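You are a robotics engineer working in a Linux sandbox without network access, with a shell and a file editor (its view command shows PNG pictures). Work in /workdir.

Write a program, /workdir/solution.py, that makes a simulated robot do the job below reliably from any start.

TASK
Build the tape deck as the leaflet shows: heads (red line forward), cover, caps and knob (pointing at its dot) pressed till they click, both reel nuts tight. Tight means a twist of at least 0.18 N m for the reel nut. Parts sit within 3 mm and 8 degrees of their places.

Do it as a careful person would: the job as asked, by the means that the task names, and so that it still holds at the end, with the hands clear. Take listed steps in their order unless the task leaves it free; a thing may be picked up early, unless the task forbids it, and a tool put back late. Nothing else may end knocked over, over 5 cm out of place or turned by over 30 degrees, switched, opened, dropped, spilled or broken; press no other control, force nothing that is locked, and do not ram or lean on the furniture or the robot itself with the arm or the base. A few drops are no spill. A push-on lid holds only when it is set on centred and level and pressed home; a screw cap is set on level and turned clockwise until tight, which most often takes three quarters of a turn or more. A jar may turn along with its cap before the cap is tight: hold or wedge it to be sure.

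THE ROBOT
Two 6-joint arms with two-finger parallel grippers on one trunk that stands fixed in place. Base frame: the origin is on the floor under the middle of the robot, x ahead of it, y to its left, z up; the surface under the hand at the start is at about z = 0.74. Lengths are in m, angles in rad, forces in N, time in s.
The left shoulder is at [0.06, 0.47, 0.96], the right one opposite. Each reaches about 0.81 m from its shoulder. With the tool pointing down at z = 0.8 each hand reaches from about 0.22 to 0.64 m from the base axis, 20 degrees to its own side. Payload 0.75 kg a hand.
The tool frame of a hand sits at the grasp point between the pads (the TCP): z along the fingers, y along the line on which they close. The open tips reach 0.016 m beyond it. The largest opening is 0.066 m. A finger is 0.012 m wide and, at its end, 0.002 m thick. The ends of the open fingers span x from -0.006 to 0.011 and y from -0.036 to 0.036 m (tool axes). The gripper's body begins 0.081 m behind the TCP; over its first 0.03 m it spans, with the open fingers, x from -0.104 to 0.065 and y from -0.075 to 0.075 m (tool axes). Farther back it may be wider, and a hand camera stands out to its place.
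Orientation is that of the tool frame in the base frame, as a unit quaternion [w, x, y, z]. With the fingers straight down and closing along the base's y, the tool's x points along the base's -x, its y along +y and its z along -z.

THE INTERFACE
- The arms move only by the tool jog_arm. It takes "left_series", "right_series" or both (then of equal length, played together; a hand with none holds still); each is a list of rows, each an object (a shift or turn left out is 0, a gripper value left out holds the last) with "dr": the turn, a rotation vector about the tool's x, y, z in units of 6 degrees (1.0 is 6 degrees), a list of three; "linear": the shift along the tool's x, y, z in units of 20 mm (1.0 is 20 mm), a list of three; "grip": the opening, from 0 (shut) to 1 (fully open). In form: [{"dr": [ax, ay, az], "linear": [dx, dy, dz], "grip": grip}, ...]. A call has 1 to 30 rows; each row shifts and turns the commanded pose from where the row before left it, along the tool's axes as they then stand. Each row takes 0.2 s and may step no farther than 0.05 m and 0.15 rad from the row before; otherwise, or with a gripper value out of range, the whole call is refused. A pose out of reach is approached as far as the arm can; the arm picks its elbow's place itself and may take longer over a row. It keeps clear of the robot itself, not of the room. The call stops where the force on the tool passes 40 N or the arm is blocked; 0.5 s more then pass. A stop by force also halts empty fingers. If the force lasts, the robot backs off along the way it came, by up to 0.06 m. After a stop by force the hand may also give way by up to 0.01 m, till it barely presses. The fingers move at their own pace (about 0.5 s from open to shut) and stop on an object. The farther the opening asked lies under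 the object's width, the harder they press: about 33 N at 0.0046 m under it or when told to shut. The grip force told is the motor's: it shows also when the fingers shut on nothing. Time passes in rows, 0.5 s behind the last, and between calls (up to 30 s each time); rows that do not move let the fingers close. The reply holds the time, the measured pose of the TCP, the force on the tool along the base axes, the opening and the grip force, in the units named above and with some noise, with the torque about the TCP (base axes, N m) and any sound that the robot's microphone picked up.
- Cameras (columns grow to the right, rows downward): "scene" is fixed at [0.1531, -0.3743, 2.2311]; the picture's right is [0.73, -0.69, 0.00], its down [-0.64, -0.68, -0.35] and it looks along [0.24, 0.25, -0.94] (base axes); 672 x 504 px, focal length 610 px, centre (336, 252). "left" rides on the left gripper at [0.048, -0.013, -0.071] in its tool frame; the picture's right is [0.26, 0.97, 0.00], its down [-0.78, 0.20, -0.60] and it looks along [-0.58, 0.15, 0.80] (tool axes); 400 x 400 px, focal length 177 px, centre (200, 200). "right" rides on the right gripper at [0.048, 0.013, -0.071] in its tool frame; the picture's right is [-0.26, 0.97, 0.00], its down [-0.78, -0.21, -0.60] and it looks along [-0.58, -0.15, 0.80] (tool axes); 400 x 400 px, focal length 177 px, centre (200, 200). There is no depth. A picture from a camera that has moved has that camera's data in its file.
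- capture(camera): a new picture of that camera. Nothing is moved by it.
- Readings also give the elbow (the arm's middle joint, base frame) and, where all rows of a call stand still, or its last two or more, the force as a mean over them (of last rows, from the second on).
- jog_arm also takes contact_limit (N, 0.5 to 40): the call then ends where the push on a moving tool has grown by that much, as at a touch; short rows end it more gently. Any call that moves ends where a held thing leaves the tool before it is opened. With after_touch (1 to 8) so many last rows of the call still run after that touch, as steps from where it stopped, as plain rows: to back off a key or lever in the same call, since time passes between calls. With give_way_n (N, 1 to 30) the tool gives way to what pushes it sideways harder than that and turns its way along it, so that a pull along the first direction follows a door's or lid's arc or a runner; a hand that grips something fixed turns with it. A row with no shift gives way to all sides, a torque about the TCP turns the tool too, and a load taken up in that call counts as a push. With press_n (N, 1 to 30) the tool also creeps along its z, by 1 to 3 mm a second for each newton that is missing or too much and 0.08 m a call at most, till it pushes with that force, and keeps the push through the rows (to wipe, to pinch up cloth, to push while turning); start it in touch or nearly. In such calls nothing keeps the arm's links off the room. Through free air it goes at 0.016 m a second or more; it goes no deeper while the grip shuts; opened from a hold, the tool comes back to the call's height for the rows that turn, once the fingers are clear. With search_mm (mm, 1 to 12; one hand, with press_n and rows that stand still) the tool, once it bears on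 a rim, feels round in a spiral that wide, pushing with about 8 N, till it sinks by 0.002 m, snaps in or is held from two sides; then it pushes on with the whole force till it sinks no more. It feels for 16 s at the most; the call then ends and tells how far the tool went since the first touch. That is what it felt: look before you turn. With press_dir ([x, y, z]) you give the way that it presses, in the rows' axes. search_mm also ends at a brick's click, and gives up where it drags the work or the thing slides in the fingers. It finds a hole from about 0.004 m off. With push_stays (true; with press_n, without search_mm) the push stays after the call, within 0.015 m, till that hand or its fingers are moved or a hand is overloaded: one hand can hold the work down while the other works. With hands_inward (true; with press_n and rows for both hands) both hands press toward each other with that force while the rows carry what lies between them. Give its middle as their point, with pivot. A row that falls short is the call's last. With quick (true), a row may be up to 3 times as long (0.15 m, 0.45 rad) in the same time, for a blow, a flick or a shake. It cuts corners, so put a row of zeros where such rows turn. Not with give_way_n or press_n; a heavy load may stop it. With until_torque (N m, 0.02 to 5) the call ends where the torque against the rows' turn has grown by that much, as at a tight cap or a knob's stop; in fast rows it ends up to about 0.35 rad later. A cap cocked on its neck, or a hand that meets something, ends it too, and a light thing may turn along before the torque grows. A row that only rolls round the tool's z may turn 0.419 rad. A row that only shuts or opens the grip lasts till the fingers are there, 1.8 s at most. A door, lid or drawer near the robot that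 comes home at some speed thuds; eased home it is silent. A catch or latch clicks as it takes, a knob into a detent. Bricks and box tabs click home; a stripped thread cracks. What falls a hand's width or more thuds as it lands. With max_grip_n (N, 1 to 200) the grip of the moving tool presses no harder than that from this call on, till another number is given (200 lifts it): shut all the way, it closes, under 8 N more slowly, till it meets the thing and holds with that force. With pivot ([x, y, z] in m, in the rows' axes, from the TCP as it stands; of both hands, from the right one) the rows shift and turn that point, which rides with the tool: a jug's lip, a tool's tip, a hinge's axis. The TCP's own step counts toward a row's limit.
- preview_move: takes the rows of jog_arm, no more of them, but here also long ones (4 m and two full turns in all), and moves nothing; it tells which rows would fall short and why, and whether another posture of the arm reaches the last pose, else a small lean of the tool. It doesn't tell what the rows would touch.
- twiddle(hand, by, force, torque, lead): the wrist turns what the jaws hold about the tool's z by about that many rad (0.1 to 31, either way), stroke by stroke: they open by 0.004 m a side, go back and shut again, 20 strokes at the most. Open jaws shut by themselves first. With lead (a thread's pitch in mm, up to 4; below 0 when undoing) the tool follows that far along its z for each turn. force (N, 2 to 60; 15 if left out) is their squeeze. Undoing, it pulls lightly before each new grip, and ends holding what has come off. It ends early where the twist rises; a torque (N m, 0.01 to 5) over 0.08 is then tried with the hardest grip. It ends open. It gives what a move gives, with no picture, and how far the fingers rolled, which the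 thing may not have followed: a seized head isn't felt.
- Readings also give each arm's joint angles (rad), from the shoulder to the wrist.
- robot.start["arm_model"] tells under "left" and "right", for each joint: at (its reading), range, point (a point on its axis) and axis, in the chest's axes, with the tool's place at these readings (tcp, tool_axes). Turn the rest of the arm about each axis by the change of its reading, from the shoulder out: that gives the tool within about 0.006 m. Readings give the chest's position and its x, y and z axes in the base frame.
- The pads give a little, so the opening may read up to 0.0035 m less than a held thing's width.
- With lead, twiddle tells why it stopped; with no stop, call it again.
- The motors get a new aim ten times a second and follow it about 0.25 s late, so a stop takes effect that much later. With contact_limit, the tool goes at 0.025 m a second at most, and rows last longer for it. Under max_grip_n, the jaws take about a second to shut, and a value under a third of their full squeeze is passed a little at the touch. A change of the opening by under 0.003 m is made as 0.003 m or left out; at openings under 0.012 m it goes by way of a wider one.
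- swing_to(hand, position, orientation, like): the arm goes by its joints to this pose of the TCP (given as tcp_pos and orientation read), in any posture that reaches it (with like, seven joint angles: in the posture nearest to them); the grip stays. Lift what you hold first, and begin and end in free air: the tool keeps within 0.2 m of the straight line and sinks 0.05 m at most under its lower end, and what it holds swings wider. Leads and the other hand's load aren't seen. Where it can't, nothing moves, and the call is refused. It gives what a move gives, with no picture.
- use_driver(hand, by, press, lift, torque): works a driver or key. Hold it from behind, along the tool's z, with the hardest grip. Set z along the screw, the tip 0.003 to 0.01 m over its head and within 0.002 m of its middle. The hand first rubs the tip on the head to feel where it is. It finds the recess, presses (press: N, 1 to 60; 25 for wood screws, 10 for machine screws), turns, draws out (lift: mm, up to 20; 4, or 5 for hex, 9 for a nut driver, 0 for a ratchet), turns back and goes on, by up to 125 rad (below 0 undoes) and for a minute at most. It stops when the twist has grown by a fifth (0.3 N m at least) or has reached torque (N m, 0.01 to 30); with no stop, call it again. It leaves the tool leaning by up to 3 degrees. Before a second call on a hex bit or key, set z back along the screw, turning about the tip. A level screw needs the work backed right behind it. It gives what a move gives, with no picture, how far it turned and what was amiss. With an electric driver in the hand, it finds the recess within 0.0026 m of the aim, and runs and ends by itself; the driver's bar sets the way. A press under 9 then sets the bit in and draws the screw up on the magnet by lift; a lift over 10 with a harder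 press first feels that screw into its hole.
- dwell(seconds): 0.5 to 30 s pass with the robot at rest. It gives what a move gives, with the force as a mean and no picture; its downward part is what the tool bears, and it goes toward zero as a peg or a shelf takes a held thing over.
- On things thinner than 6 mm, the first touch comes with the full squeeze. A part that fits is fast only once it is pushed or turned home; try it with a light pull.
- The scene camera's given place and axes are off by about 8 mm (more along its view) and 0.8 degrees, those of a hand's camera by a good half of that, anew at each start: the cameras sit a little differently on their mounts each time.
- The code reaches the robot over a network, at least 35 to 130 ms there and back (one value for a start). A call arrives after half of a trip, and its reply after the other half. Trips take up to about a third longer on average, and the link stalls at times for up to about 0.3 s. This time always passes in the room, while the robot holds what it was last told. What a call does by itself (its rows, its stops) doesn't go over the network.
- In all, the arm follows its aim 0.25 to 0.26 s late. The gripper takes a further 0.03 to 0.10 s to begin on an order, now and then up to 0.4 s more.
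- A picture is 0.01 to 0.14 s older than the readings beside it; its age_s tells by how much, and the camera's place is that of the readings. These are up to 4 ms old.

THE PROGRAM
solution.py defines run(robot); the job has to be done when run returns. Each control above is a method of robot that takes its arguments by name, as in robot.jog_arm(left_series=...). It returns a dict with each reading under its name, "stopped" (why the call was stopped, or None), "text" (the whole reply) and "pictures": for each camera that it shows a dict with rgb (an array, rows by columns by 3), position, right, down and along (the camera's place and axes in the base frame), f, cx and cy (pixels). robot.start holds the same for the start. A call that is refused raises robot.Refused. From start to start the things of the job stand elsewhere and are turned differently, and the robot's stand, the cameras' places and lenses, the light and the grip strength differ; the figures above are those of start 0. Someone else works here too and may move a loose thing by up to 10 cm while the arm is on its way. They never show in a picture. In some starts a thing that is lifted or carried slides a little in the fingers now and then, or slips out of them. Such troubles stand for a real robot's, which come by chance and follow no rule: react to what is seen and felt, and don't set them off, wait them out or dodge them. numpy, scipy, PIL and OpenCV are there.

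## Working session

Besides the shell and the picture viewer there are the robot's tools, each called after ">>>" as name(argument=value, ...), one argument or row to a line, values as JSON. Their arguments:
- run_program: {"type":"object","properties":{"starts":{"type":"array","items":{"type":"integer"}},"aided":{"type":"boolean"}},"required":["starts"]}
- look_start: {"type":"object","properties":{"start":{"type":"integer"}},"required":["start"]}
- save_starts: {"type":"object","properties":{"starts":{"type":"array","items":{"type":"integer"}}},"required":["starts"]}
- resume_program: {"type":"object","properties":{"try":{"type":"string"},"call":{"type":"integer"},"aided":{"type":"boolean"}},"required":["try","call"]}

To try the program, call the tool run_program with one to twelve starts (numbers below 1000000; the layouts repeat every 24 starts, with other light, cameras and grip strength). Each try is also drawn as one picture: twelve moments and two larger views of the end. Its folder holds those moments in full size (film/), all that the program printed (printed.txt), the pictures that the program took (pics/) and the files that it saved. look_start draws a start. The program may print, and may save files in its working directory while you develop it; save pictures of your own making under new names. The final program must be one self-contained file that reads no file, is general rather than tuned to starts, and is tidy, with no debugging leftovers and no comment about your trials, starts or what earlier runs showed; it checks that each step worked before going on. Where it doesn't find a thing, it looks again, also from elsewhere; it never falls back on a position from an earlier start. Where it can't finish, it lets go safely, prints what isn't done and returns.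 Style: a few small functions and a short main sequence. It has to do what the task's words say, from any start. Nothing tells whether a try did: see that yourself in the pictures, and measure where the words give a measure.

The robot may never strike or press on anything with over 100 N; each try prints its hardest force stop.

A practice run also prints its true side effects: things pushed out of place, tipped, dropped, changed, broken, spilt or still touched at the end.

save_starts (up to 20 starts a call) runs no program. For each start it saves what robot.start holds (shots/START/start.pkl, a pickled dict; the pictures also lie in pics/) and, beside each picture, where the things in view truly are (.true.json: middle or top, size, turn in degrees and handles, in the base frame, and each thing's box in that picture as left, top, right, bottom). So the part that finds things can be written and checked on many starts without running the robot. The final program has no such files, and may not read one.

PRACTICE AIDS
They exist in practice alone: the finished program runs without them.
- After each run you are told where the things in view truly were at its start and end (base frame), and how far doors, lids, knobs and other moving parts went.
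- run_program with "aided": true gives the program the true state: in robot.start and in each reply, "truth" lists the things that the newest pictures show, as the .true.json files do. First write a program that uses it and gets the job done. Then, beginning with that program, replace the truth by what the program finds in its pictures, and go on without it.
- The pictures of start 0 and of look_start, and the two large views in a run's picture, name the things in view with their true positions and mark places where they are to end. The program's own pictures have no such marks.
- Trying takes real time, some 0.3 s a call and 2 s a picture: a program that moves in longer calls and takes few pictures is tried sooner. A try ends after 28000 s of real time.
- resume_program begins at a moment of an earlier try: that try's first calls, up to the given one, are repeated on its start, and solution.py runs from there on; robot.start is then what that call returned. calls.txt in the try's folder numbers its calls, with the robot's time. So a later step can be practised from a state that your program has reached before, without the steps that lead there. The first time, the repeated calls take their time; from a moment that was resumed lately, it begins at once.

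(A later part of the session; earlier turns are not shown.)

>>> run_program(
  starts=[48,50,53,54],
)

```text
start 48: the program ran to its end; ended at 12842 s after 7123 calls; force stops 4, the hardest at 53 N; side effects: td clamp0 on the floor; td hood on the floor; picture: runs/021_start48/film.png
truly, at the start (base frame, m): reel table middle [0.741, 0.374, 0.748], turned -113.0 degrees; full reel middle [0.616, 0.223, 0.782], turned -111.0 degrees; reel table middle [0.706, -0.46, 0.748], turned 24.0 degrees; empty reel middle [0.657, -0.338, 0.782], turned -74.0 degrees; roller spacer middle [0.42, 0.411, 0.745], turned 127.0 degrees; guide roller middle [0.515, -0.505, 0.747], turned 16.0 degrees; roller spacer middle [0.323, 0.211, 0.745], turned 29.0 degrees; guide roller middle [0.621, -0.542, 0.747], turned 34.0 degrees; roller spacer middle [0.354, -0.005, 0.745], turned -122.0 degrees; pinch roller middle [0.335, -0.172, 0.747], turned 154.0 degrees; reel nut middle [0.34, -0.444, 0.749], turned 143.0 degrees; reel nut middle [0.455, -0.489, 0.749], turned -178.0 degrees; roller cap middle [0.362, -0.257, 0.746], turned -94.0 degrees; roller cap middle [0.431, -0.342, 0.758], turned 74.0 degrees; roller cap middle [0.336, -0.38, 0.746], turned -114.0 degrees; erase head middle [0.523, 0.152, 0.75], turned -35.0 degrees
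truly, at the end (base frame, m): reel table middle [0.583, 0.03, 0.823], turned -168.0 degrees; full reel middle [0.63, 0.048, 0.836], turned 89.0 degrees; reel table middle [0.582, -0.131, 0.823], turned 13.0 degrees; empty reel middle [0.496, -0.142, 0.841], turned 137.0 degrees; guide roller middle [0.485, 0.087, 0.832], turned 161.0 degrees; guide roller middle [0.484, -0.188, 0.832], turned 47.0 degrees; pinch roller middle [0.433, -0.144, 0.832], turned -54.0 degrees; reel nut middle [0.583, -0.13, 0.859], turned -150.0 degrees; roller cap middle [0.485, 0.088, 0.847], turned -38.0 degrees; roller cap middle [0.485, -0.188, 0.847], turned 145.0 degrees; roller cap middle [0.433, -0.144, 0.847], turned -23.0 degrees; erase head middle [0.457, -0.002, 0.831], turned -91.0 degrees; record head middle [0.457, -0.039, 0.831], turned -90.0 degrees; play head middle [0.457, -0.075, 0.831], turned -90.0 degrees; speed knob middle [0.422, 0.075, 0.825], turned -90.0 degrees; tape deck chassis middle [0.525, -0.05, 0.796], turned -90.0 degrees
The cover: no cover is to be found.
The cover: no cover is to be found.
The cover: no cover is to be found.
The cover: no cover is to be found.
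The cover: no cover is to be found.
FAILED 3 the cover cannot be fitted
The guide roller: it is not at its place.
One view is left out: no view of that place.
One view is left out: no view of that place.
One view is left out: no view of that place.
The guide roller: no view of that place.
One view is left out: the right arm does not get where it should.
One view is left out: the right arm does not get where it should.
One view is left out: the right arm does not get where it should.
One view is left out: the right arm does not get where it should.
One view is left out: the right arm does not get where it should.
The guide roller: no guide roller is to be found.
The guide roller: no way to grasp the guide roller.
The guide roller: no way to grasp the guide roller.
FAILED 9 the guide roller cannot be fitted
The full reel: the fingers did not close on it properly.
The full reel: the fingers did not close on it properly.
The full reel: it is not at its place.
The full reel: no full reel is to be found.
The full reel: no full reel is to be found.
FAILED 16 the full reel cannot be fitted
The empty reel: it is not at its place.
The empty reel: the fingers did not close on it properly.
The empty reel: it is not at its place.
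The empty reel: no empty reel is to be found.
The empty reel: no empty reel is to be found.
FAILED 17 the empty reel cannot be fitted
The reel nut: it does not go in.
The reel nut: a pose is out of reach.
The reel nut: it does not go in.
The reel nut: a pose is out of reach.
The reel nut: it does not go in.
FAILED 18 the reel nut cannot be fitted

start 50: the program ran to its end; ended at 3250 s after 1462 calls; force stops 1, the hardest at 40 N; side effects: none; picture: runs/021_start50/film.png
truly, at the start (base frame, m): reel table middle [0.745, 0.432, 0.748], turned -26.0 degrees; full reel middle [0.753, 0.285, 0.782], turned -99.0 degrees; reel table middle [0.689, -0.448, 0.748], turned -106.0 degrees; empty reel middle [0.716, -0.311, 0.782], turned -60.0 degrees; roller spacer middle [0.5, 0.305, 0.757], turned 159.0 degrees; guide roller middle [0.377, -0.03, 0.747], turned 54.0 degrees; roller spacer middle [0.381, 0.197, 0.747], turned 173.0 degrees; guide roller middle [0.701, -0.208, 0.747], turned -115.0 degrees; roller spacer middle [0.601, 0.458, 0.745], turned -34.0 degrees; pinch roller middle [0.645, -0.516, 0.747], turned 138.0 degrees; reel nut middle [0.472, -0.455, 0.749], turned -113.0 degrees; reel nut middle [0.532, -0.504, 0.749], turned -162.0 degrees; roller cap middle [0.387, -0.289, 0.746], turned 178.0 degrees; roller cap middle [0.488, -0.285, 0.758], turned -171.0 degrees; roller cap middle [0.481, -0.319, 0.758], turned -165.0 degrees; erase head middle [0.465, 0.23, 0.758], turned -96.0 degrees
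truly, at the end (base frame, m): full reel middle [0.633, 0.08, 0.837], turned 110.0 degrees; reel table middle [0.633, -0.08, 0.823], turned -19.0 degrees; empty reel middle [0.747, -0.28, 0.765], turned -56.0 degrees; guide roller middle [0.535, 0.138, 0.832], turned 44.0 degrees; guide roller middle [0.535, -0.137, 0.832], turned -168.0 degrees; roller spacer middle [0.535, -0.138, 0.82], turned 149.0 degrees; pinch roller middle [0.483, -0.094, 0.832], turned 140.0 degrees; reel nut middle [0.633, 0.08, 0.855], turned -33.0 degrees; reel nut middle [0.633, -0.08, 0.852], turned -178.0 degrees; roller cap middle [0.483, -0.094, 0.847], turned 168.0 degrees; roller cap middle [0.535, 0.138, 0.847], turned -32.0 degrees; roller cap middle [0.535, -0.138, 0.847], turned -80.0 degrees; head cover middle [0.507, 0.012, 0.833], turned -90.0 degrees; speed knob middle [0.472, 0.125, 0.825], turned -90.0 degrees; tape deck chassis middle [0.575, 0.0, 0.796], turned -90.0 degrees; roller board middle [0.5, -0.315, 0.748], turned -92.0 degrees
The guide roller: no way to grasp the guide roller.
The empty reel: no place for the empty reel.
The empty reel: no way to grasp the empty reel.
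The empty reel: no way to grasp the empty reel.
The empty reel: no way to grasp the empty reel.
The empty reel: no way to grasp the empty reel.
FAILED 17 the empty reel cannot be fitted

start 53: the program ran to its end; ended at 5907 s after 2897 calls; force stops 0; side effects: none; picture: runs/021_start53/film.png
truly, at the start (base frame, m): reel table middle [0.638, 0.33, 0.748], turned -172.0 degrees; full reel middle [0.554, 0.141, 0.782], turned -95.0 degrees; reel table middle [0.252, -0.605, 0.748], turned -113.0 degrees; empty reel middle [0.521, -0.441, 0.782], turned -83.0 degrees; roller spacer middle [0.512, 0.317, 0.745], turned 93.0 degrees; guide roller middle [0.446, -0.449, 0.753], turned 98.0 degrees; roller spacer middle [0.237, -0.171, 0.745], turned -53.0 degrees; guide roller middle [0.237, -0.42, 0.747], turned 5.0 degrees; roller spacer middle [0.502, 0.246, 0.745], turned -72.0 degrees; pinch roller middle [0.347, -0.408, 0.759], turned 82.0 degrees; reel nut middle [0.395, -0.53, 0.761], turned 81.0 degrees; reel nut middle [0.471, -0.545, 0.749], turned -60.0 degrees; roller cap middle [0.272, -0.355, 0.746], turned 50.0 degrees; roller cap middle [0.344, -0.455, 0.758], turned -83.0 degrees; roller cap middle [0.24, -0.524, 0.746], turned -177.0 degrees; erase head middle [0.441, 0.073, 0.75], turned 171.0 degrees
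truly, at the end (base frame, m): reel table middle [0.483, -0.07, 0.823], turned 179.0 degrees; full reel middle [0.452, -0.151, 0.821], turned -52.0 degrees; reel table middle [0.483, -0.23, 0.823], turned 2.0 degrees; empty reel middle [0.456, -0.265, 0.837], turned -7.0 degrees; guide roller middle [0.385, -0.288, 0.832], turned 31.0 degrees; guide roller middle [0.385, -0.012, 0.832], turned -168.0 degrees; reel nut middle [0.483, -0.23, 0.852], turned 152.0 degrees; reel nut middle [0.483, -0.07, 0.852], turned 3.0 degrees; roller cap middle [0.385, -0.012, 0.847], turned -40.0 degrees; roller cap middle [0.385, -0.288, 0.847], turned 76.0 degrees; head cover middle [0.357, -0.138, 0.833], turned -90.0 degrees; speed knob middle [0.322, -0.025, 0.825], turned -87.0 degrees; tape deck chassis middle [0.425, -0.15, 0.796], turned -90.0 degrees; reel stand middle [0.519, -0.443, 0.762], turned -107.0 degrees; roller board middle [0.378, -0.481, 0.748], turned -83.0 degrees; tape deck leaflet middle [0.784, -0.106, 0.873], turned -93.0 degrees
One view is left out: the right arm does not get where it should.
One view is left out: the right arm does not get where it should.
The full reel: no place for the full reel.
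The full reel: the part has slipped out of the fingers.
The full reel: no full reel is to be found.
The full reel: no full reel is to be found.
The full reel: no full reel is to be found.
FAILED 16 the full reel cannot be fitted
The empty reel: it is not at its place.
The empty reel: it is not at its place.
The empty reel: the fingers did not close on it properly.
The empty reel: the fingers did not close on it properly.
The empty reel: the fingers did not close on it properly.
FAILED 17 the empty reel cannot be fitted
The reel nut: it does not go in.
The reel nut: it is not at its place.
The reel nut: no way to grasp the reel nut.

start 54: the program ran to its end; ended at 2602 s after 1230 calls; force stops 1, the hardest at 47 N; side effects: none; picture: runs/021_start54/film.png
truly, at the start (base frame, m): reel table middle [0.586, 0.264, 0.748], turned -108.0 degrees; full reel middle [0.525, 0.122, 0.782], turned -98.0 degrees; reel table middle [0.61, -0.538, 0.748], turned 72.0 degrees; empty reel middle [0.601, -0.42, 0.782], turned -91.0 degrees; guide roller middle [0.291, -0.633, 0.747], turned -21.0 degrees; roller spacer middle [0.239, -0.011, 0.745], turned -28.0 degrees; guide roller middle [0.436, -0.648, 0.747], turned 40.0 degrees; roller spacer middle [0.251, 0.128, 0.745], turned 159.0 degrees; pinch roller middle [0.493, -0.521, 0.747], turned -166.0 degrees; reel nut middle [0.366, -0.527, 0.761], turned -9.0 degrees; reel nut middle [0.432, -0.569, 0.749], turned 49.0 degrees; roller cap middle [0.349, -0.372, 0.758], turned 173.0 degrees; roller cap middle [0.257, -0.43, 0.746], turned -161.0 degrees; roller cap middle [0.253, -0.37, 0.746], turned -6.0 degrees; erase head middle [0.446, 0.075, 0.75], turned 180.0 degrees; record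 head middle [0.511, 0.264, 0.75], turned -4.0 degrees
truly, at the end (base frame, m): reel table middle [0.483, -0.07, 0.823], turned -94.0 degrees; full reel middle [0.483, -0.07, 0.837], turned 123.0 degrees; reel table middle [0.483, -0.23, 0.823], turned 165.0 degrees; empty reel middle [0.685, -0.386, 0.752], turned -89.0 degrees; guide roller middle [0.385, -0.288, 0.832], turned 25.0 degrees; roller spacer middle [0.385, -0.288, 0.82], turned 67.0 degrees; reel nut middle [0.483, -0.07, 0.854], turned -160.0 degrees; reel nut middle [0.483, -0.23, 0.852], turned 74.0 degrees; roller cap middle [0.385, -0.288, 0.847], turned 48.0 degrees; head cover middle [0.357, -0.138, 0.833], turned -90.0 degrees; speed knob middle [0.322, -0.025, 0.825], turned -87.0 degrees; tape deck chassis middle [0.425, -0.15, 0.796], turned -90.0 degrees; reel stand middle [0.601, -0.42, 0.762], turned -116.0 degrees; roller board middle [0.35, -0.465, 0.748], turned -92.0 degrees; tape deck leaflet middle [0.777, -0.093, 0.873], turned -94.0 degrees; reel stand middle [0.523, 0.122, 0.762], turned -74.0 degrees
One view is left out: the right arm does not get where it should.
One view is left out: the right arm does not get where it should.
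The empty reel: no place for the empty reel.
The empty reel: the fingers did not close on it properly.
The empty reel: no way to grasp the empty reel.
The empty reel: no way to grasp the empty reel.
The empty reel: no way to grasp the empty reel.
FAILED 17 the empty reel cannot be fitted
```

```bash
cd /workdir && cut -c1-200 runs/021_start54/dev.txt | grep -v identify | head -230
```

```text
  64   102 ===== 0 erase head
  72   126 inspected erase head [ 26.22 225.86 -64.5 ] -> erase head [ 25.8  225.07 -64.5 ] up [ 0. -1.  0.] score 1.31
  72   126 move left tool z [ 0.34 -0.   -0.94] x [ 0.94 -0.01  0.34] way [0. 0. 1.] cost 5.3
  75   137 hover erase head score 1.27 moved [-1.54 -0.34  0.  ]
  80   145 at grasp, miss in tool [ 0.59 -0.83 -0.02  7.67 -0.37  3.36]
  81   146 gripped 20.9 of 22.0 miss in tool [ 0.47 -0.62 -0.04  6.73 -1.54  1.39]
  83   147 gauge 0.62 was 0.37 shift [ 1.05 -0.01  1.54] turn [-0.    0.67  0.  ]  w 20.9
  83   147 next False [ 30.18 150.    10.  ] up [ 0. -1.  0.] tool z [-0.   -0.34 -0.94] cost 4.8
  86   156 gauge 1.04 was 0.75 shift [1.45 0.   0.25] turn [-0.   -0.79  0.  ]  w 20.9
  94   168 lined up False [-1.83  0.91  0.38]
  95   170 set down [-0.08 -0.79  0.41]
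 107   195 inspected erase head [ 30.18 150.    10.  ] -> erase head [ 28.82 148.03  10.  ] up [ 0. -1.  0.] score 1.20
 107   195 move right tool z [-0.02  0.64 -0.77] x [-0.02  0.77  0.64] way [0. 0. 1.] cost 2.1
 109   198 hover erase head score 1.39 moved [-0.21  1.02  0.  ]
 113   204 at grasp, miss in tool [-1.91 -0.6  -0.65 11.94 -3.98  7.09]
 114   205 gripped 20.9 of 22.0 miss in tool [-1.75  0.9  -0.48  4.06 -2.08  7.05]
 116   206 gauge 1.26 was 0.79 shift [-0.89 -0.01 -0.67] turn [ 0.  2. -0.]  w 20.9
 116   206 next True [-68.  49.  20.] up [0. 0. 1.] tool z [ 0.    0.77 -0.64] cost 1.5
 118   212 gauge 0.89 was 0.57 shift [-1.35  0.01  0.23] turn [-0.    2.07 -0.  ]  w 20.9
 120   215 lined up True [ 0.12 -0.08 13.07]
 121   228 searched True [-0.08 -0.33 -1.28] sank
 128   240 examined erase head [-0.19 -0.31 -1.21  0.    0.   -0.36] score 1.06
 128   240 ===== 1 record head
 138   262 inspected record head [ 84.16 414.48 -64.5 ] -> record head [ 84.22 413.39 -64.5 ] up [ 0. -1.  0.] score 1.30
 138   262 move left tool z [ 0.64 -0.03 -0.77] x [ 0.76 -0.04  0.64] way [0. 0. 1.] cost 5.9
 141   275 hover record head score 1.66 moved [-1.04  0.27  0.  ]
 149   287 at grasp, miss in tool [ 0.25 -1.57  0.06  3.13  1.89  0.58]
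 150   288 gripped 20.9 of 22.0 miss in tool [ 0.37 -3.17  0.24 12.88 -1.09 -7.48]
 152   289 gauge 1.21 was 1.11 shift [ 0.55  0.01 -0.41] turn [-0.   -1.52 -0.  ]  w 20.9
 152   289 next False [30.18  0.   18.  ] up [0. 0. 1.] tool z [ 0.26 -0.72 -0.64] cost 4.8
 154   294 gauge 1.08 was 0.94 shift [0.26 0.01 1.4 ] turn [-0.    4.73 -0.  ]  w 20.9
 162   307 lined up False [ 1.02 -1.1   2.45]
 163   308 set down [ 2.91 -0.88  1.62]
 175   332 inspected record head [30.18  0.   18.  ] -> record head [33.63  0.21 18.  ] up [0. 0. 1.] score 1.09
 175   332 move right tool z [-0.06  0.16 -0.98] x [-0.32  0.93  0.17] way [0. 0. 1.] cost 0.2
 177   335 hover record head score 1.35 moved [0.39 0.71 0.  ]
 184   345 at grasp, miss in tool [-2.56 -2.03  4.75  2.33 -7.61 -0.23]
 185   346 gripped 20.9 of 22.0 miss in tool [-2.87 -3.23  4.57  8.71 -8.85  0.12]
 187   347 gauge 0.78 was 0.54 shift [ 0.74 -0.07  0.93] turn [ 0.   -1.63  0.  ]  w 20.9
 187   347 next False [-189.82    0.    -56.5 ] up [0. 0. 1.] tool z [-0.17  0.03 -0.98] cost 2.8
 189   352 gauge 1.01 was 0.85 shift [ 0.47 -0.07  0.09] turn [ 0.    0.16 -0.  ]  w 20.9
 192   356 lined up True [-0.05  0.03  3.82]
 193   358 set down [ 0.24 -0.61 -0.31]
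 204   379 inspected record head [-189.82    0.    -56.5 ] -> record head [-190.82   -0.37  -56.5 ] up [0. 0. 1.] score 1.07
 204   379 move right tool z [-0.17  0.02 -0.98] x [-0.98  0.13  0.17] way [0. 0. 1.] cost 0.2
 206   386 hover record head score 1.55 moved [0.06 0.16 0.  ]
 212   394 at grasp, miss in tool [ 0.86 -3.57  1.08  9.08  6.94  4.45]
 213   396 gripped 21.3 of 22.0 miss in tool [ 0.32 -2.31  1.79  4.56  3.08  3.34]
 215   397 gauge 0.89 was 0.62 shift [-1.04 -0.    0.03] turn [ 0.   -1.44  0.  ]  w 21.3
 215   397 next True [-68.   12.   21.5] up [0. 0. 1.] tool z [-0.   -0.17 -0.98] cost 0.5
 217   401 gauge 0.89 was 0.55 shift [-0.69  0.01 -0.91] turn [ 0.   -0.88 -0.  ]  w 21.3
 222   409 lined up True [ 0.23 -0.02 13.68]
 223   413 searched True [-0.07 -0.43 -0.02] sank
 230   421 examined record head [-0.25  1.    0.17  0.    0.    2.31] score 1.47
 230   421 ===== 2 play head
 240   444 inspected play head [  3.75 350.49 -64.5 ] -> play head [  3.57 349.5  -64.5 ] up [ 0. -1.  0.] score 1.54
 240   444 move left tool z [-0.17  0.01 -0.98] x [-0.98  0.06  0.17] way [0. 0. 1.] cost 8.4
 242   450 hover play head score 1.97 moved [ 0.55 -0.6   0.  ]
 247   457 at grasp, miss in tool [-1.34  0.37  0.62  0.89 -6.79 -1.07]
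 248   458 gripped 20.9 of 22.0 miss in tool [-0.63  1.01  0.75  5.96  1.35 -7.47]
 250   460 gauge 1.25 was 1.11 shift [ 0.16 -0.02  0.71] turn [ 0.    2.98 -0.  ]  w 20.9
 250   460 next False [ 50.18 360.   -64.5 ] up [ 0. -1.  0.] tool z [ 0.15  0.09 -0.98] cost 8.3
 252   464 gauge 0.97 was 0.90 shift [ 0.32 -0.03  0.21] turn [ 0.   -0.65 -0.  ]  w 20.9
 256   471 lined up True [0.25 0.22 4.11]
 257   472 set down [1.72 0.23 0.24]
 268   491 inspected play head [ 50.18 360.   -64.5 ] -> play head [ 52.38 360.93 -64.5 ] up [ 0. -1.  0.] score 1.63
 268   491 move left tool z [ 0.56  0.32 -0.77] x [0.67 0.38 0.64] way [0. 0. 1.] cost 5.7
 270   501 hover play head score 1.74 moved [0.08 0.07 0.  ]
 277   511 at grasp, miss in tool [-1.11 -2.09  1.25  2.37 -0.63 -1.97]
 278   512 gripped 20.9 of 22.0 miss in tool [-0.93 -1.87  1.35  1.53  0.45 -6.14]
 280   513 gauge 1.30 was 1.09 shift [ 0.86 -0.01  0.54] turn [-0.    4.67 -0.  ]  w 20.9
 280   513 next False [30.18  0.   18.  ] up [0. 0. 1.] tool z [ 0.26 -0.72 -0.64] cost 5.0
 282   518 gauge 0.94 was 0.89 shift [ 0.43 -0.01 -0.29] turn [ 0.   -0.28 -0.  ]  w 20.9
 285   522 lined up True [0.28 0.49 3.73]
 286   524 set down [2.28 0.04 1.41]
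 298   550 inspected play head [30.18  0.   18.  ] -> play head [32.44  0.86 18.  ] up [0. 0. 1.] score 0.64
 298   550 move right tool z [-0.06  0.16 -0.98] x [-0.33  0.93  0.17] way [0. 0. 1.] cost 0.2
 300   552 hover play head score 0.78 moved [ 0.42 -0.04  0.  ]
 305   560 at grasp, miss in tool [-1.63  1.7  -1.06 -1.79  2.93  1.78]
 306   561 gripped 20.9 of 22.0 miss in tool [-2.73  1.73 -0.45 -1.63 -1.78  0.07]
 308   562 gauge 0.56 was 0.38 shift [-0.72  0.01  0.42] turn [-0.    0.22 -0.  ]  w 20.9
 308   562 next True [-68. -25.  20.] up [0. 0. 1.] tool z [-0.   -0.17 -0.98] cost 0.1
 310   567 gauge 0.73 was 0.35 shift [-0.82 -0.    0.11] turn [ 0.   -0.36  0.  ]  w 20.9
 314   574 lined up True [-0.01 -0.24 12.85]
 315   578 searched True [ 0.27 -0.62  0.45] sank
 322   587 examined play head [-0.22  0.46  0.42  0.    0.    1.06] score 1.27
 322   587 ===== 3 cover
 332   610 inspected cover [ 23.99 512.04 -57.  ] -> cover [ 24.56 511.11 -57.  ] up [0. 0. 1.] score 1.26
 332   610 move left tool z [-0.5  -0.06 -0.87] x [-0.86 -0.11  0.5 ] way [0. 0. 1.] cost 2.4
 334   612 hover cover score 1.69 moved [ 0.07 -0.09  0.  ]
 340   620 at grasp, miss in tool [-0.03  0.09 -1.13  2.46 -0.49 -0.1 ]
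 341   622 gripped 46.0 of 48.0 miss in tool [-0.03  0.3  -0.93  3.6   0.58 -0.6 ]
 343   623 gauge 1.43 was 1.26 shift [0.83 0.01 0.39] turn [ 0.   -0.59  0.  ]  w 46.0
 343   623 next True [-68.   12.   17.5] up [0. 0. 1.] tool z [-0.   -0.5  -0.87] cost 1.4
 345   627 gauge 1.26 was 1.13 shift [ 0.38 -0.    0.59] turn [ 0.   -0.33 -0.  ]  w 46.0
 353   640 lined up False [-1.47 -0.11 40.95]
 354   654 searched False [ 0.53 -0.94  3.94] sank
 355   657 pressed False [ 1.71 -4.3  -1.72]
 363   674 examined cover [ 0.47  0.82  1.06  0.    0.   -0.82] score 1.33
 373   692 pushed home True [-0.98  0.68  2.75 -8.22 -5.72  1.24]
 379   701 examined cover [-0.02  0.8   0.05  0.    0.   -0.2 ] score 1.51
 379   701 ===== 4 knob
 387   719 inspected knob [-105.79  221.87  -54.  ] -> knob [-105.77  222.5   -54.  ] up [0. 0. 1.] score 1.21
 387   719 move left tool z [-0.13 -0.01 -0.99] x [-0.99 -0.09  0.13] way [0. 0. 1.] cost 0.2
 389   726 hover knob score 1.57 moved [ 0.33 -0.19  0.  ]
 396   736 at grasp, miss in tool [-0.63 -0.34 -0.88  3.01 -1.56  0.01]
 397   737 gripped 25.1 of 25.0 miss in tool [-0.04 -0.53 -0.14  3.44  1.24  3.78]
 399   739 gauge 1.06 was 0.93 shift [ 0.99 -0.05 -0.57] turn [ 0.   -0.54  0.  ]  w 25.1
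 399   739 next True [-103.   124.5   10. ] up [0. 0. 1.] tool z [-0.09 -0.09 -0.99] cost 0.1
 401   741 gauge 1.14 was 1.01 shift [ 0.89 -0.02 -0.49] turn [-0.   -0.14  0.  ]  w 25.1
 409   754 lined up False [ 0.82  0.72 17.03]
 410   761 searched True [ 1.35  1.32 -0.4 ] sank
 418   779 examined knob [-0.24  0.1  -0.53  0.    0.    7.25] score 1.37
 418   779 ===== 5 spacer
 426   795 inspected spacer [-184.17  139.84  -69.5 ] -> spacer [-185.57  138.47  -69.5 ] up [0. 0. 1.] score 1.16
 426   795 move left tool z [-0.13  0.01 -0.99] x [-0.99  0.11  0.13] way [0. 0. 1.] cost 0.5
 430   808 hover spacer score 1.37 moved [1.13 1.42 0.  ]
 434   813 at grasp, miss in tool [-1.65  1.93 -0.07 -2.85 -2.69 -1.97]
 435   814 gripped 14.1 of 16.3 miss in tool [-1.29  1.9   0.14 -2.69 -1.33 -2.31]
 437   815 gauge 0.65 was 0.64 shift [0.16 0.01 0.1 ] turn [ 0.   -0.62  0.  ]  w 14.1
 437   815 next True [-40. 138.   5.] up [0. 0. 1.] tool z [-0.04 -0.12 -0.99] cost 0.1
 439   819 gauge 0.46 was 0.40 shift [-0.28 -0.04  1.18] turn [ 0.   -0.12  0.  ]  w 14.1
 444   826 lined up True [-0.16  0.52 37.2 ]
 445   834 searched False [1.43 0.33 0.67] sank
 453   851 examined spacer [ 0.27 -0.26 -0.15  0.    0.    0.  ] score 0.72
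 453   851 ===== 6 spacer
 462   873 inspected spacer [-172.56  278.37  -69.5 ] -> spacer [-173.12  278.91  -69.5 ] up [0. 0. 1.] score 0.70
 462   873 move right tool z [-0.09  0.37 -0.92] x [ 0.21 -0.9  -0.38] way [0. 0. 1.] cost 1.6
 465   886 hover spacer score 1.09 moved [-1.76 -3.06  0.  ]
 472   896 at grasp, miss in tool [-1.1  -0.97 -0.77  2.07 -7.54  5.9 ]
 473   897 gripped 14.4 of 16.3 miss in tool [-0.58 -0.2  -0.06 -3.91 -3.27  4.75]
 475   898 gauge 0.72 was 0.57 shift [-0.05 -0.02  0.92] turn [ 0.   -1.28  0.  ]  w 14.4
 475   898 next True [ -40. -138.    5.] up [0. 0. 1.] tool z [ 0.38  0.   -0.92] cost 0.5
 477   903 gauge 0.68 was 0.41 shift [0.54 0.03 0.84] turn [0.   2.88 0.  ]  w 14.4
 485   916 lined up False [-0.22  0.56 38.56]
 486   938 searched False [0.82 0.19 0.84] None
 493   950 examined spacer [1.12 0.39 0.46 0.   0.   0.  ] score 0.77
 493   950 ===== 7 spacer
 500   962 inspected spacer [188.59 304.88 -69.5 ] -> spacer [188.68 303.51 -69.5 ] up [0. 0. 1.] score 1.31
 500   962 move left tool z [ 0.1  -0.7  -0.71] x [-0.1   0.7  -0.71] way [0. 0. 1.] cost 8.6
 502   969 hover spacer score 1.07 moved [-0.8  -0.59  0.  ]
 509   979 at grasp, miss in tool [-0.61  0.27 -1.46  0.16  1.24 -3.2 ]
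 510   980 gripped 14.8 of 16.3 miss in tool [-0.53  1.26 -1.33 -5.05  1.36 -3.64]
 512   981 gauge 0.48 was 0.47 shift [-0.08  0.01 -0.05] turn [ 0.   -0.87  0.  ]  w 14.8
 512   981 next False [30.18  0.    5.  ] up [0. 0. 1.] tool z [ 0.35 -0.61 -0.71] cost 6.0
 514   984 gauge 0.43 was 0.42 shift [-0.22 -0.    0.33] turn [ 0.   -0.38  0.  ]  w 14.8
 522   997 lined up False [-0.53  0.73  1.98]
 523   998 set down [ 0.47 -0.48  0.85]
 533  1023 inspected spacer [30.18  0.    5.  ] -> spacer [31.    0.68  5.  ] up [0. 0. 1.] score 1.18
 533  1023 move right tool z [-0. -0. -1.] x [ 0.37  0.93 -0.  ] way [0. 0. 1.] cost 0.2
 535  1026 hover spacer score 1.41 moved [0.12 0.09 0.  ]
 542  1036 at grasp, miss in tool [-0.17  0.    1.05  0.42  2.88 -1.29]
 543  1038 gripped 14.4 of 16.3 miss in tool [-1.14  0.75  1.39 -3.94 -1.22 -0.47]
 545  1039 gauge 0.41 was 0.20 shift [-1.13 -0.01  0.29] turn [0.   0.37 0.  ]  w 14.4
 545  1039 next True [-92.  -94.    7.5] up [0. 0. 1.] tool z [ 0.  0. -1.] cost 0.7
 547  1043 gauge 0.54 was 0.37 shift [-1.11 -0.01  0.36] turn [0.   0.74 0.  ]  w 14.4
 553  1052 lined up True [-0.   0.2 38.4]
 554  1060 searched False [-0.22 -0.16  0.97] sank
 561  1070 examined spacer [ 0.44 -0.04 -0.07  0.    0.    0.  ] score 0.76
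 561  1070 ===== 8 guide roller
 567  1082 inspected guide roller [-133.01 -483.32  -67.5 ] -> guide roller [-133.03 -482.74  -67.5 ] up [0. 0. 1.] score 1.20
 567  1082 move right tool z [ 0.03  0.13 -0.99] x [0.24 0.96 0.13] way [0. 0. 1.] cost 0.2
 569  1091 hover guide roller score 1.18 moved [0.81 0.07 0.  ]
 574  1098 at grasp, miss in tool [ 0.82 -0.26  0.98 -1.49  2.46 -0.28]
 575  1099 gripped 24.7 of 26.6 miss in tool [ 1.04 -2.19  1.06 10.68 -0.71 -5.04]
 577  1100 gauge 0.39 was 0.22 shift [-0.51 -0.02  2.48] turn [0.   0.84 0.  ]  w 24.7
 577  1100 next True [-40. 138.  17.] up [0. 0. 1.] tool z [ 0.11 -0.07 -0.99] cost 0.1
 580  1108 gauge 0.28 was 0.24 shift [-0.38 -0.01  0.86] turn [0.  0.3 0. ]  w 24.7
 588  1121 lined up False [-0.49  0.66 27.17]
 589  1128 searched False [-0.83  0.08  0.88] sank
 596  1137 examined guide roller [ 0.02  0.15 -0.4   0.    0.    0.  ] score 0.55
 596  1137 ===== 9 guide roller
 602  1149 inspected guide roller [  11.87 -497.54  -67.5 ] -> guide roller [  11.57 -497.19  -67.5 ] up [0. 0. 1.] score 1.13
 602  1149 move right tool z [-0.13 -0.03 -0.99] x [-0.96 -0.26  0.13] way [0. 0. 1.] cost 0.2
 604  1155 hover guide roller score 1.35 moved [-0.13  0.01  0.  ]
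 608  1161 at grasp, miss in tool [ 2.83  0.19  0.56 -2.15 11.74  1.27]
 609  1162 gripped 23.2 of 26.6 miss in tool [ 1.63  0.06  0.31 -4.46  8.79  4.8 ]
 611  1163 gauge 0.63 was 0.53 shift [-1.12  0.    1.04] turn [0.   0.66 0.  ]  w 23.2
 611  1163 next True [ -40. -138.   17.] up [0. 0. 1.] tool z [-0.13  0.   -0.99] cost 0.1
 613  1166 gauge 0.33 was 0.22 shift [-1.35  0.01  1.28] turn [0.   2.21 0.  ]  w 23.2
 621  1179 lined up False [-0.73 -0.39 27.21]
 622  1184 searched False [-0.51  0.01  2.12] sank
 623  1186 pressed False [-0.4   0.09  2.06]
 630  1196 examined guide roller [0.88 0.08 0.34 0.   0.   0.  ] score 0.53
 630  1196 ===== 10 pinch roller
 636  1206 inspected pinch roller [  68.91 -370.84  -67.5 ] -> pinch roller [  68.45 -370.39  -67.5 ] up [0. 0. 1.] score 1.38
 636  1206 move right tool z [-0.02  0.13 -0.99] x [-0.13  0.98  0.13] way [0. 0. 1.] cost 0.2
 638  1210 hover pinch roller score 1.59 moved [0.49 0.37 0.  ]
 645  1220 at grasp, miss in tool [-0.78 -0.04  0.3  -1.9  -3.19  4.64]
 646  1222 gripped 30.8 of 31.4 miss in tool [ 0.03 -1.11  0.58  2.33  3.2   2.48]
 648  1223 gauge 1.13 was 0.85 shift [ 0.07 -0.04  1.24] turn [ 0.   -1.28  0.  ]  w 30.8
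 648  1223 next True [-92. -94.  17.] up [0. 0. 1.] tool z [-0.13  0.   -0.99] cost 0.1
 650  1226 gauge 1.09 was 0.82 shift [-0.17 -0.    1.49] turn [ 0.   -1.18  0.  ]  w 30.8
 654  1232 lined up True [-0.34  0.65 27.98]
 655  1238 searched False [0.88 0.2  1.48] sank
 662  1247 examined pinch roller [0.6  0.43 0.06 0.   0.   0.  ] score 1.03
 662  1247 ===== 11 cap
 668  1259 inspected cap [ -74.86 -221.7   -56.  ] -> cap [ -75.74 -221.71  -56.  ] up [0. 0. 1.] score 1.14
 668  1259 move right tool z [-0.03 -0.13 -0.99] x [-0.19 -0.97  0.13] way [0. 0. 1.] cost 0.2
 671  1270 hover cap score 1.27 moved [ 0.29 -0.07  0.  ]
 675  1276 at grasp, miss in tool [ 1.11  1.08  0.34 -7.24  2.61 -3.6 ]
 676  1277 gripped 14.8 of 15.6 miss in tool [ 1.5   0.76  1.16 -8.27  5.56  0.88]
 678  1278 gauge 0.64 was 0.51 shift [0.49 0.   0.38] turn [ 0.   -0.57  0.  ]  w 14.8
 678  1278 next True [-40. 138.  32.] up [0. 0. 1.] tool z [ 0.12 -0.04 -0.99] cost 0.5
 680  1282 gauge 0.65 was 0.38 shift [ 0.46 -0.02  0.73] turn [ 0.   -1.69  0.  ]  w 14.8
 688  1294 lined up False [ 0.25 -2.23 13.45]
 689  1307 searched True [-1.14 -0.37  0.42] sank
 696  1316 examined cap [-0.89  0.12 -0.12  0.    0.    0.  ] score 1.27
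 696  1316 ===== 12 cap
 704  1327 inspected cap [-171.35 -220.38  -68.  ] -> cap [-171.57 -220.08  -68.  ] up [0. 0. 1.] score 1.34
 704  1327 move right tool z [-0.08  0.1  -0.99] x [-0.6   0.79  0.13] way [0. 0. 1.] cost 0.5
 706  1332 hover cap score 1.36 moved [ 0.21 -0.58  0.  ]
 712  1341 at grasp, miss in tool [-0.85 -1.12  0.6   0.36  0.19  7.51]
 713  1342 gripped 14.8 of 15.6 miss in tool [-0.52 -2.78  1.31  9.35  3.29  4.86]
 715  1343 gauge 0.70 was 0.52 shift [0.43 0.01 1.09] turn [ 0.   -1.65  0.  ]  w 14.8
 715  1343 next True [ -40.  -138.    30.5] up [0. 0. 1.] tool z [-0.13  0.   -0.99] cost 0.1
 717  1346 gauge 0.71 was 0.48 shift [0.5  0.03 1.35] turn [ 0.   -0.88  0.  ]  w 14.8
 719  1349 lined up True [-0.38 -0.12 14.23]
 720  1351 searched True [ 1.32 -0.16  1.07] sank
 727  1360 examined cap [0.35 0.35 0.21 0.   0.   0.  ] score 1.26
 727  1360 ===== 13 cap
 733  1371 inspected cap [-167.11 -279.38  -68.  ] -> cap [-167.62 -279.46  -68.  ] up [0. 0. 1.] score 1.28
 733  1371 move right tool z [-0.08  0.1  -0.99] x [-0.61  0.78  0.13] way [0. 0. 1.] cost 0.2
 735  1378 hover cap score 1.32 moved [ 0.28 -0.27  0.  ]
 740  1385 at grasp, miss in tool [ 0.27 -0.64  0.52  1.61 -0.1   8.58]
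 741  1386 gripped 14.4 of 15.6 miss in tool [ 0.31 -0.89  0.54  2.63  0.08  7.74]
 743  1388 gauge 0.67 was 0.52 shift [0.42 0.01 0.7 ] turn [ 0.   -4.23  0.  ]  w 14.4
 743  1388 next True [-92. -94.  32.] up [0. 0. 1.] tool z [-0.13  0.   -0.99] cost 0.5
 745  1390 gauge 0.65 was 0.45 shift [0.63 0.   0.82] turn [ 0.   -0.34  0.  ]  w 14.4
 748  1395 lined up True [-0.51  0.33 14.45]
```

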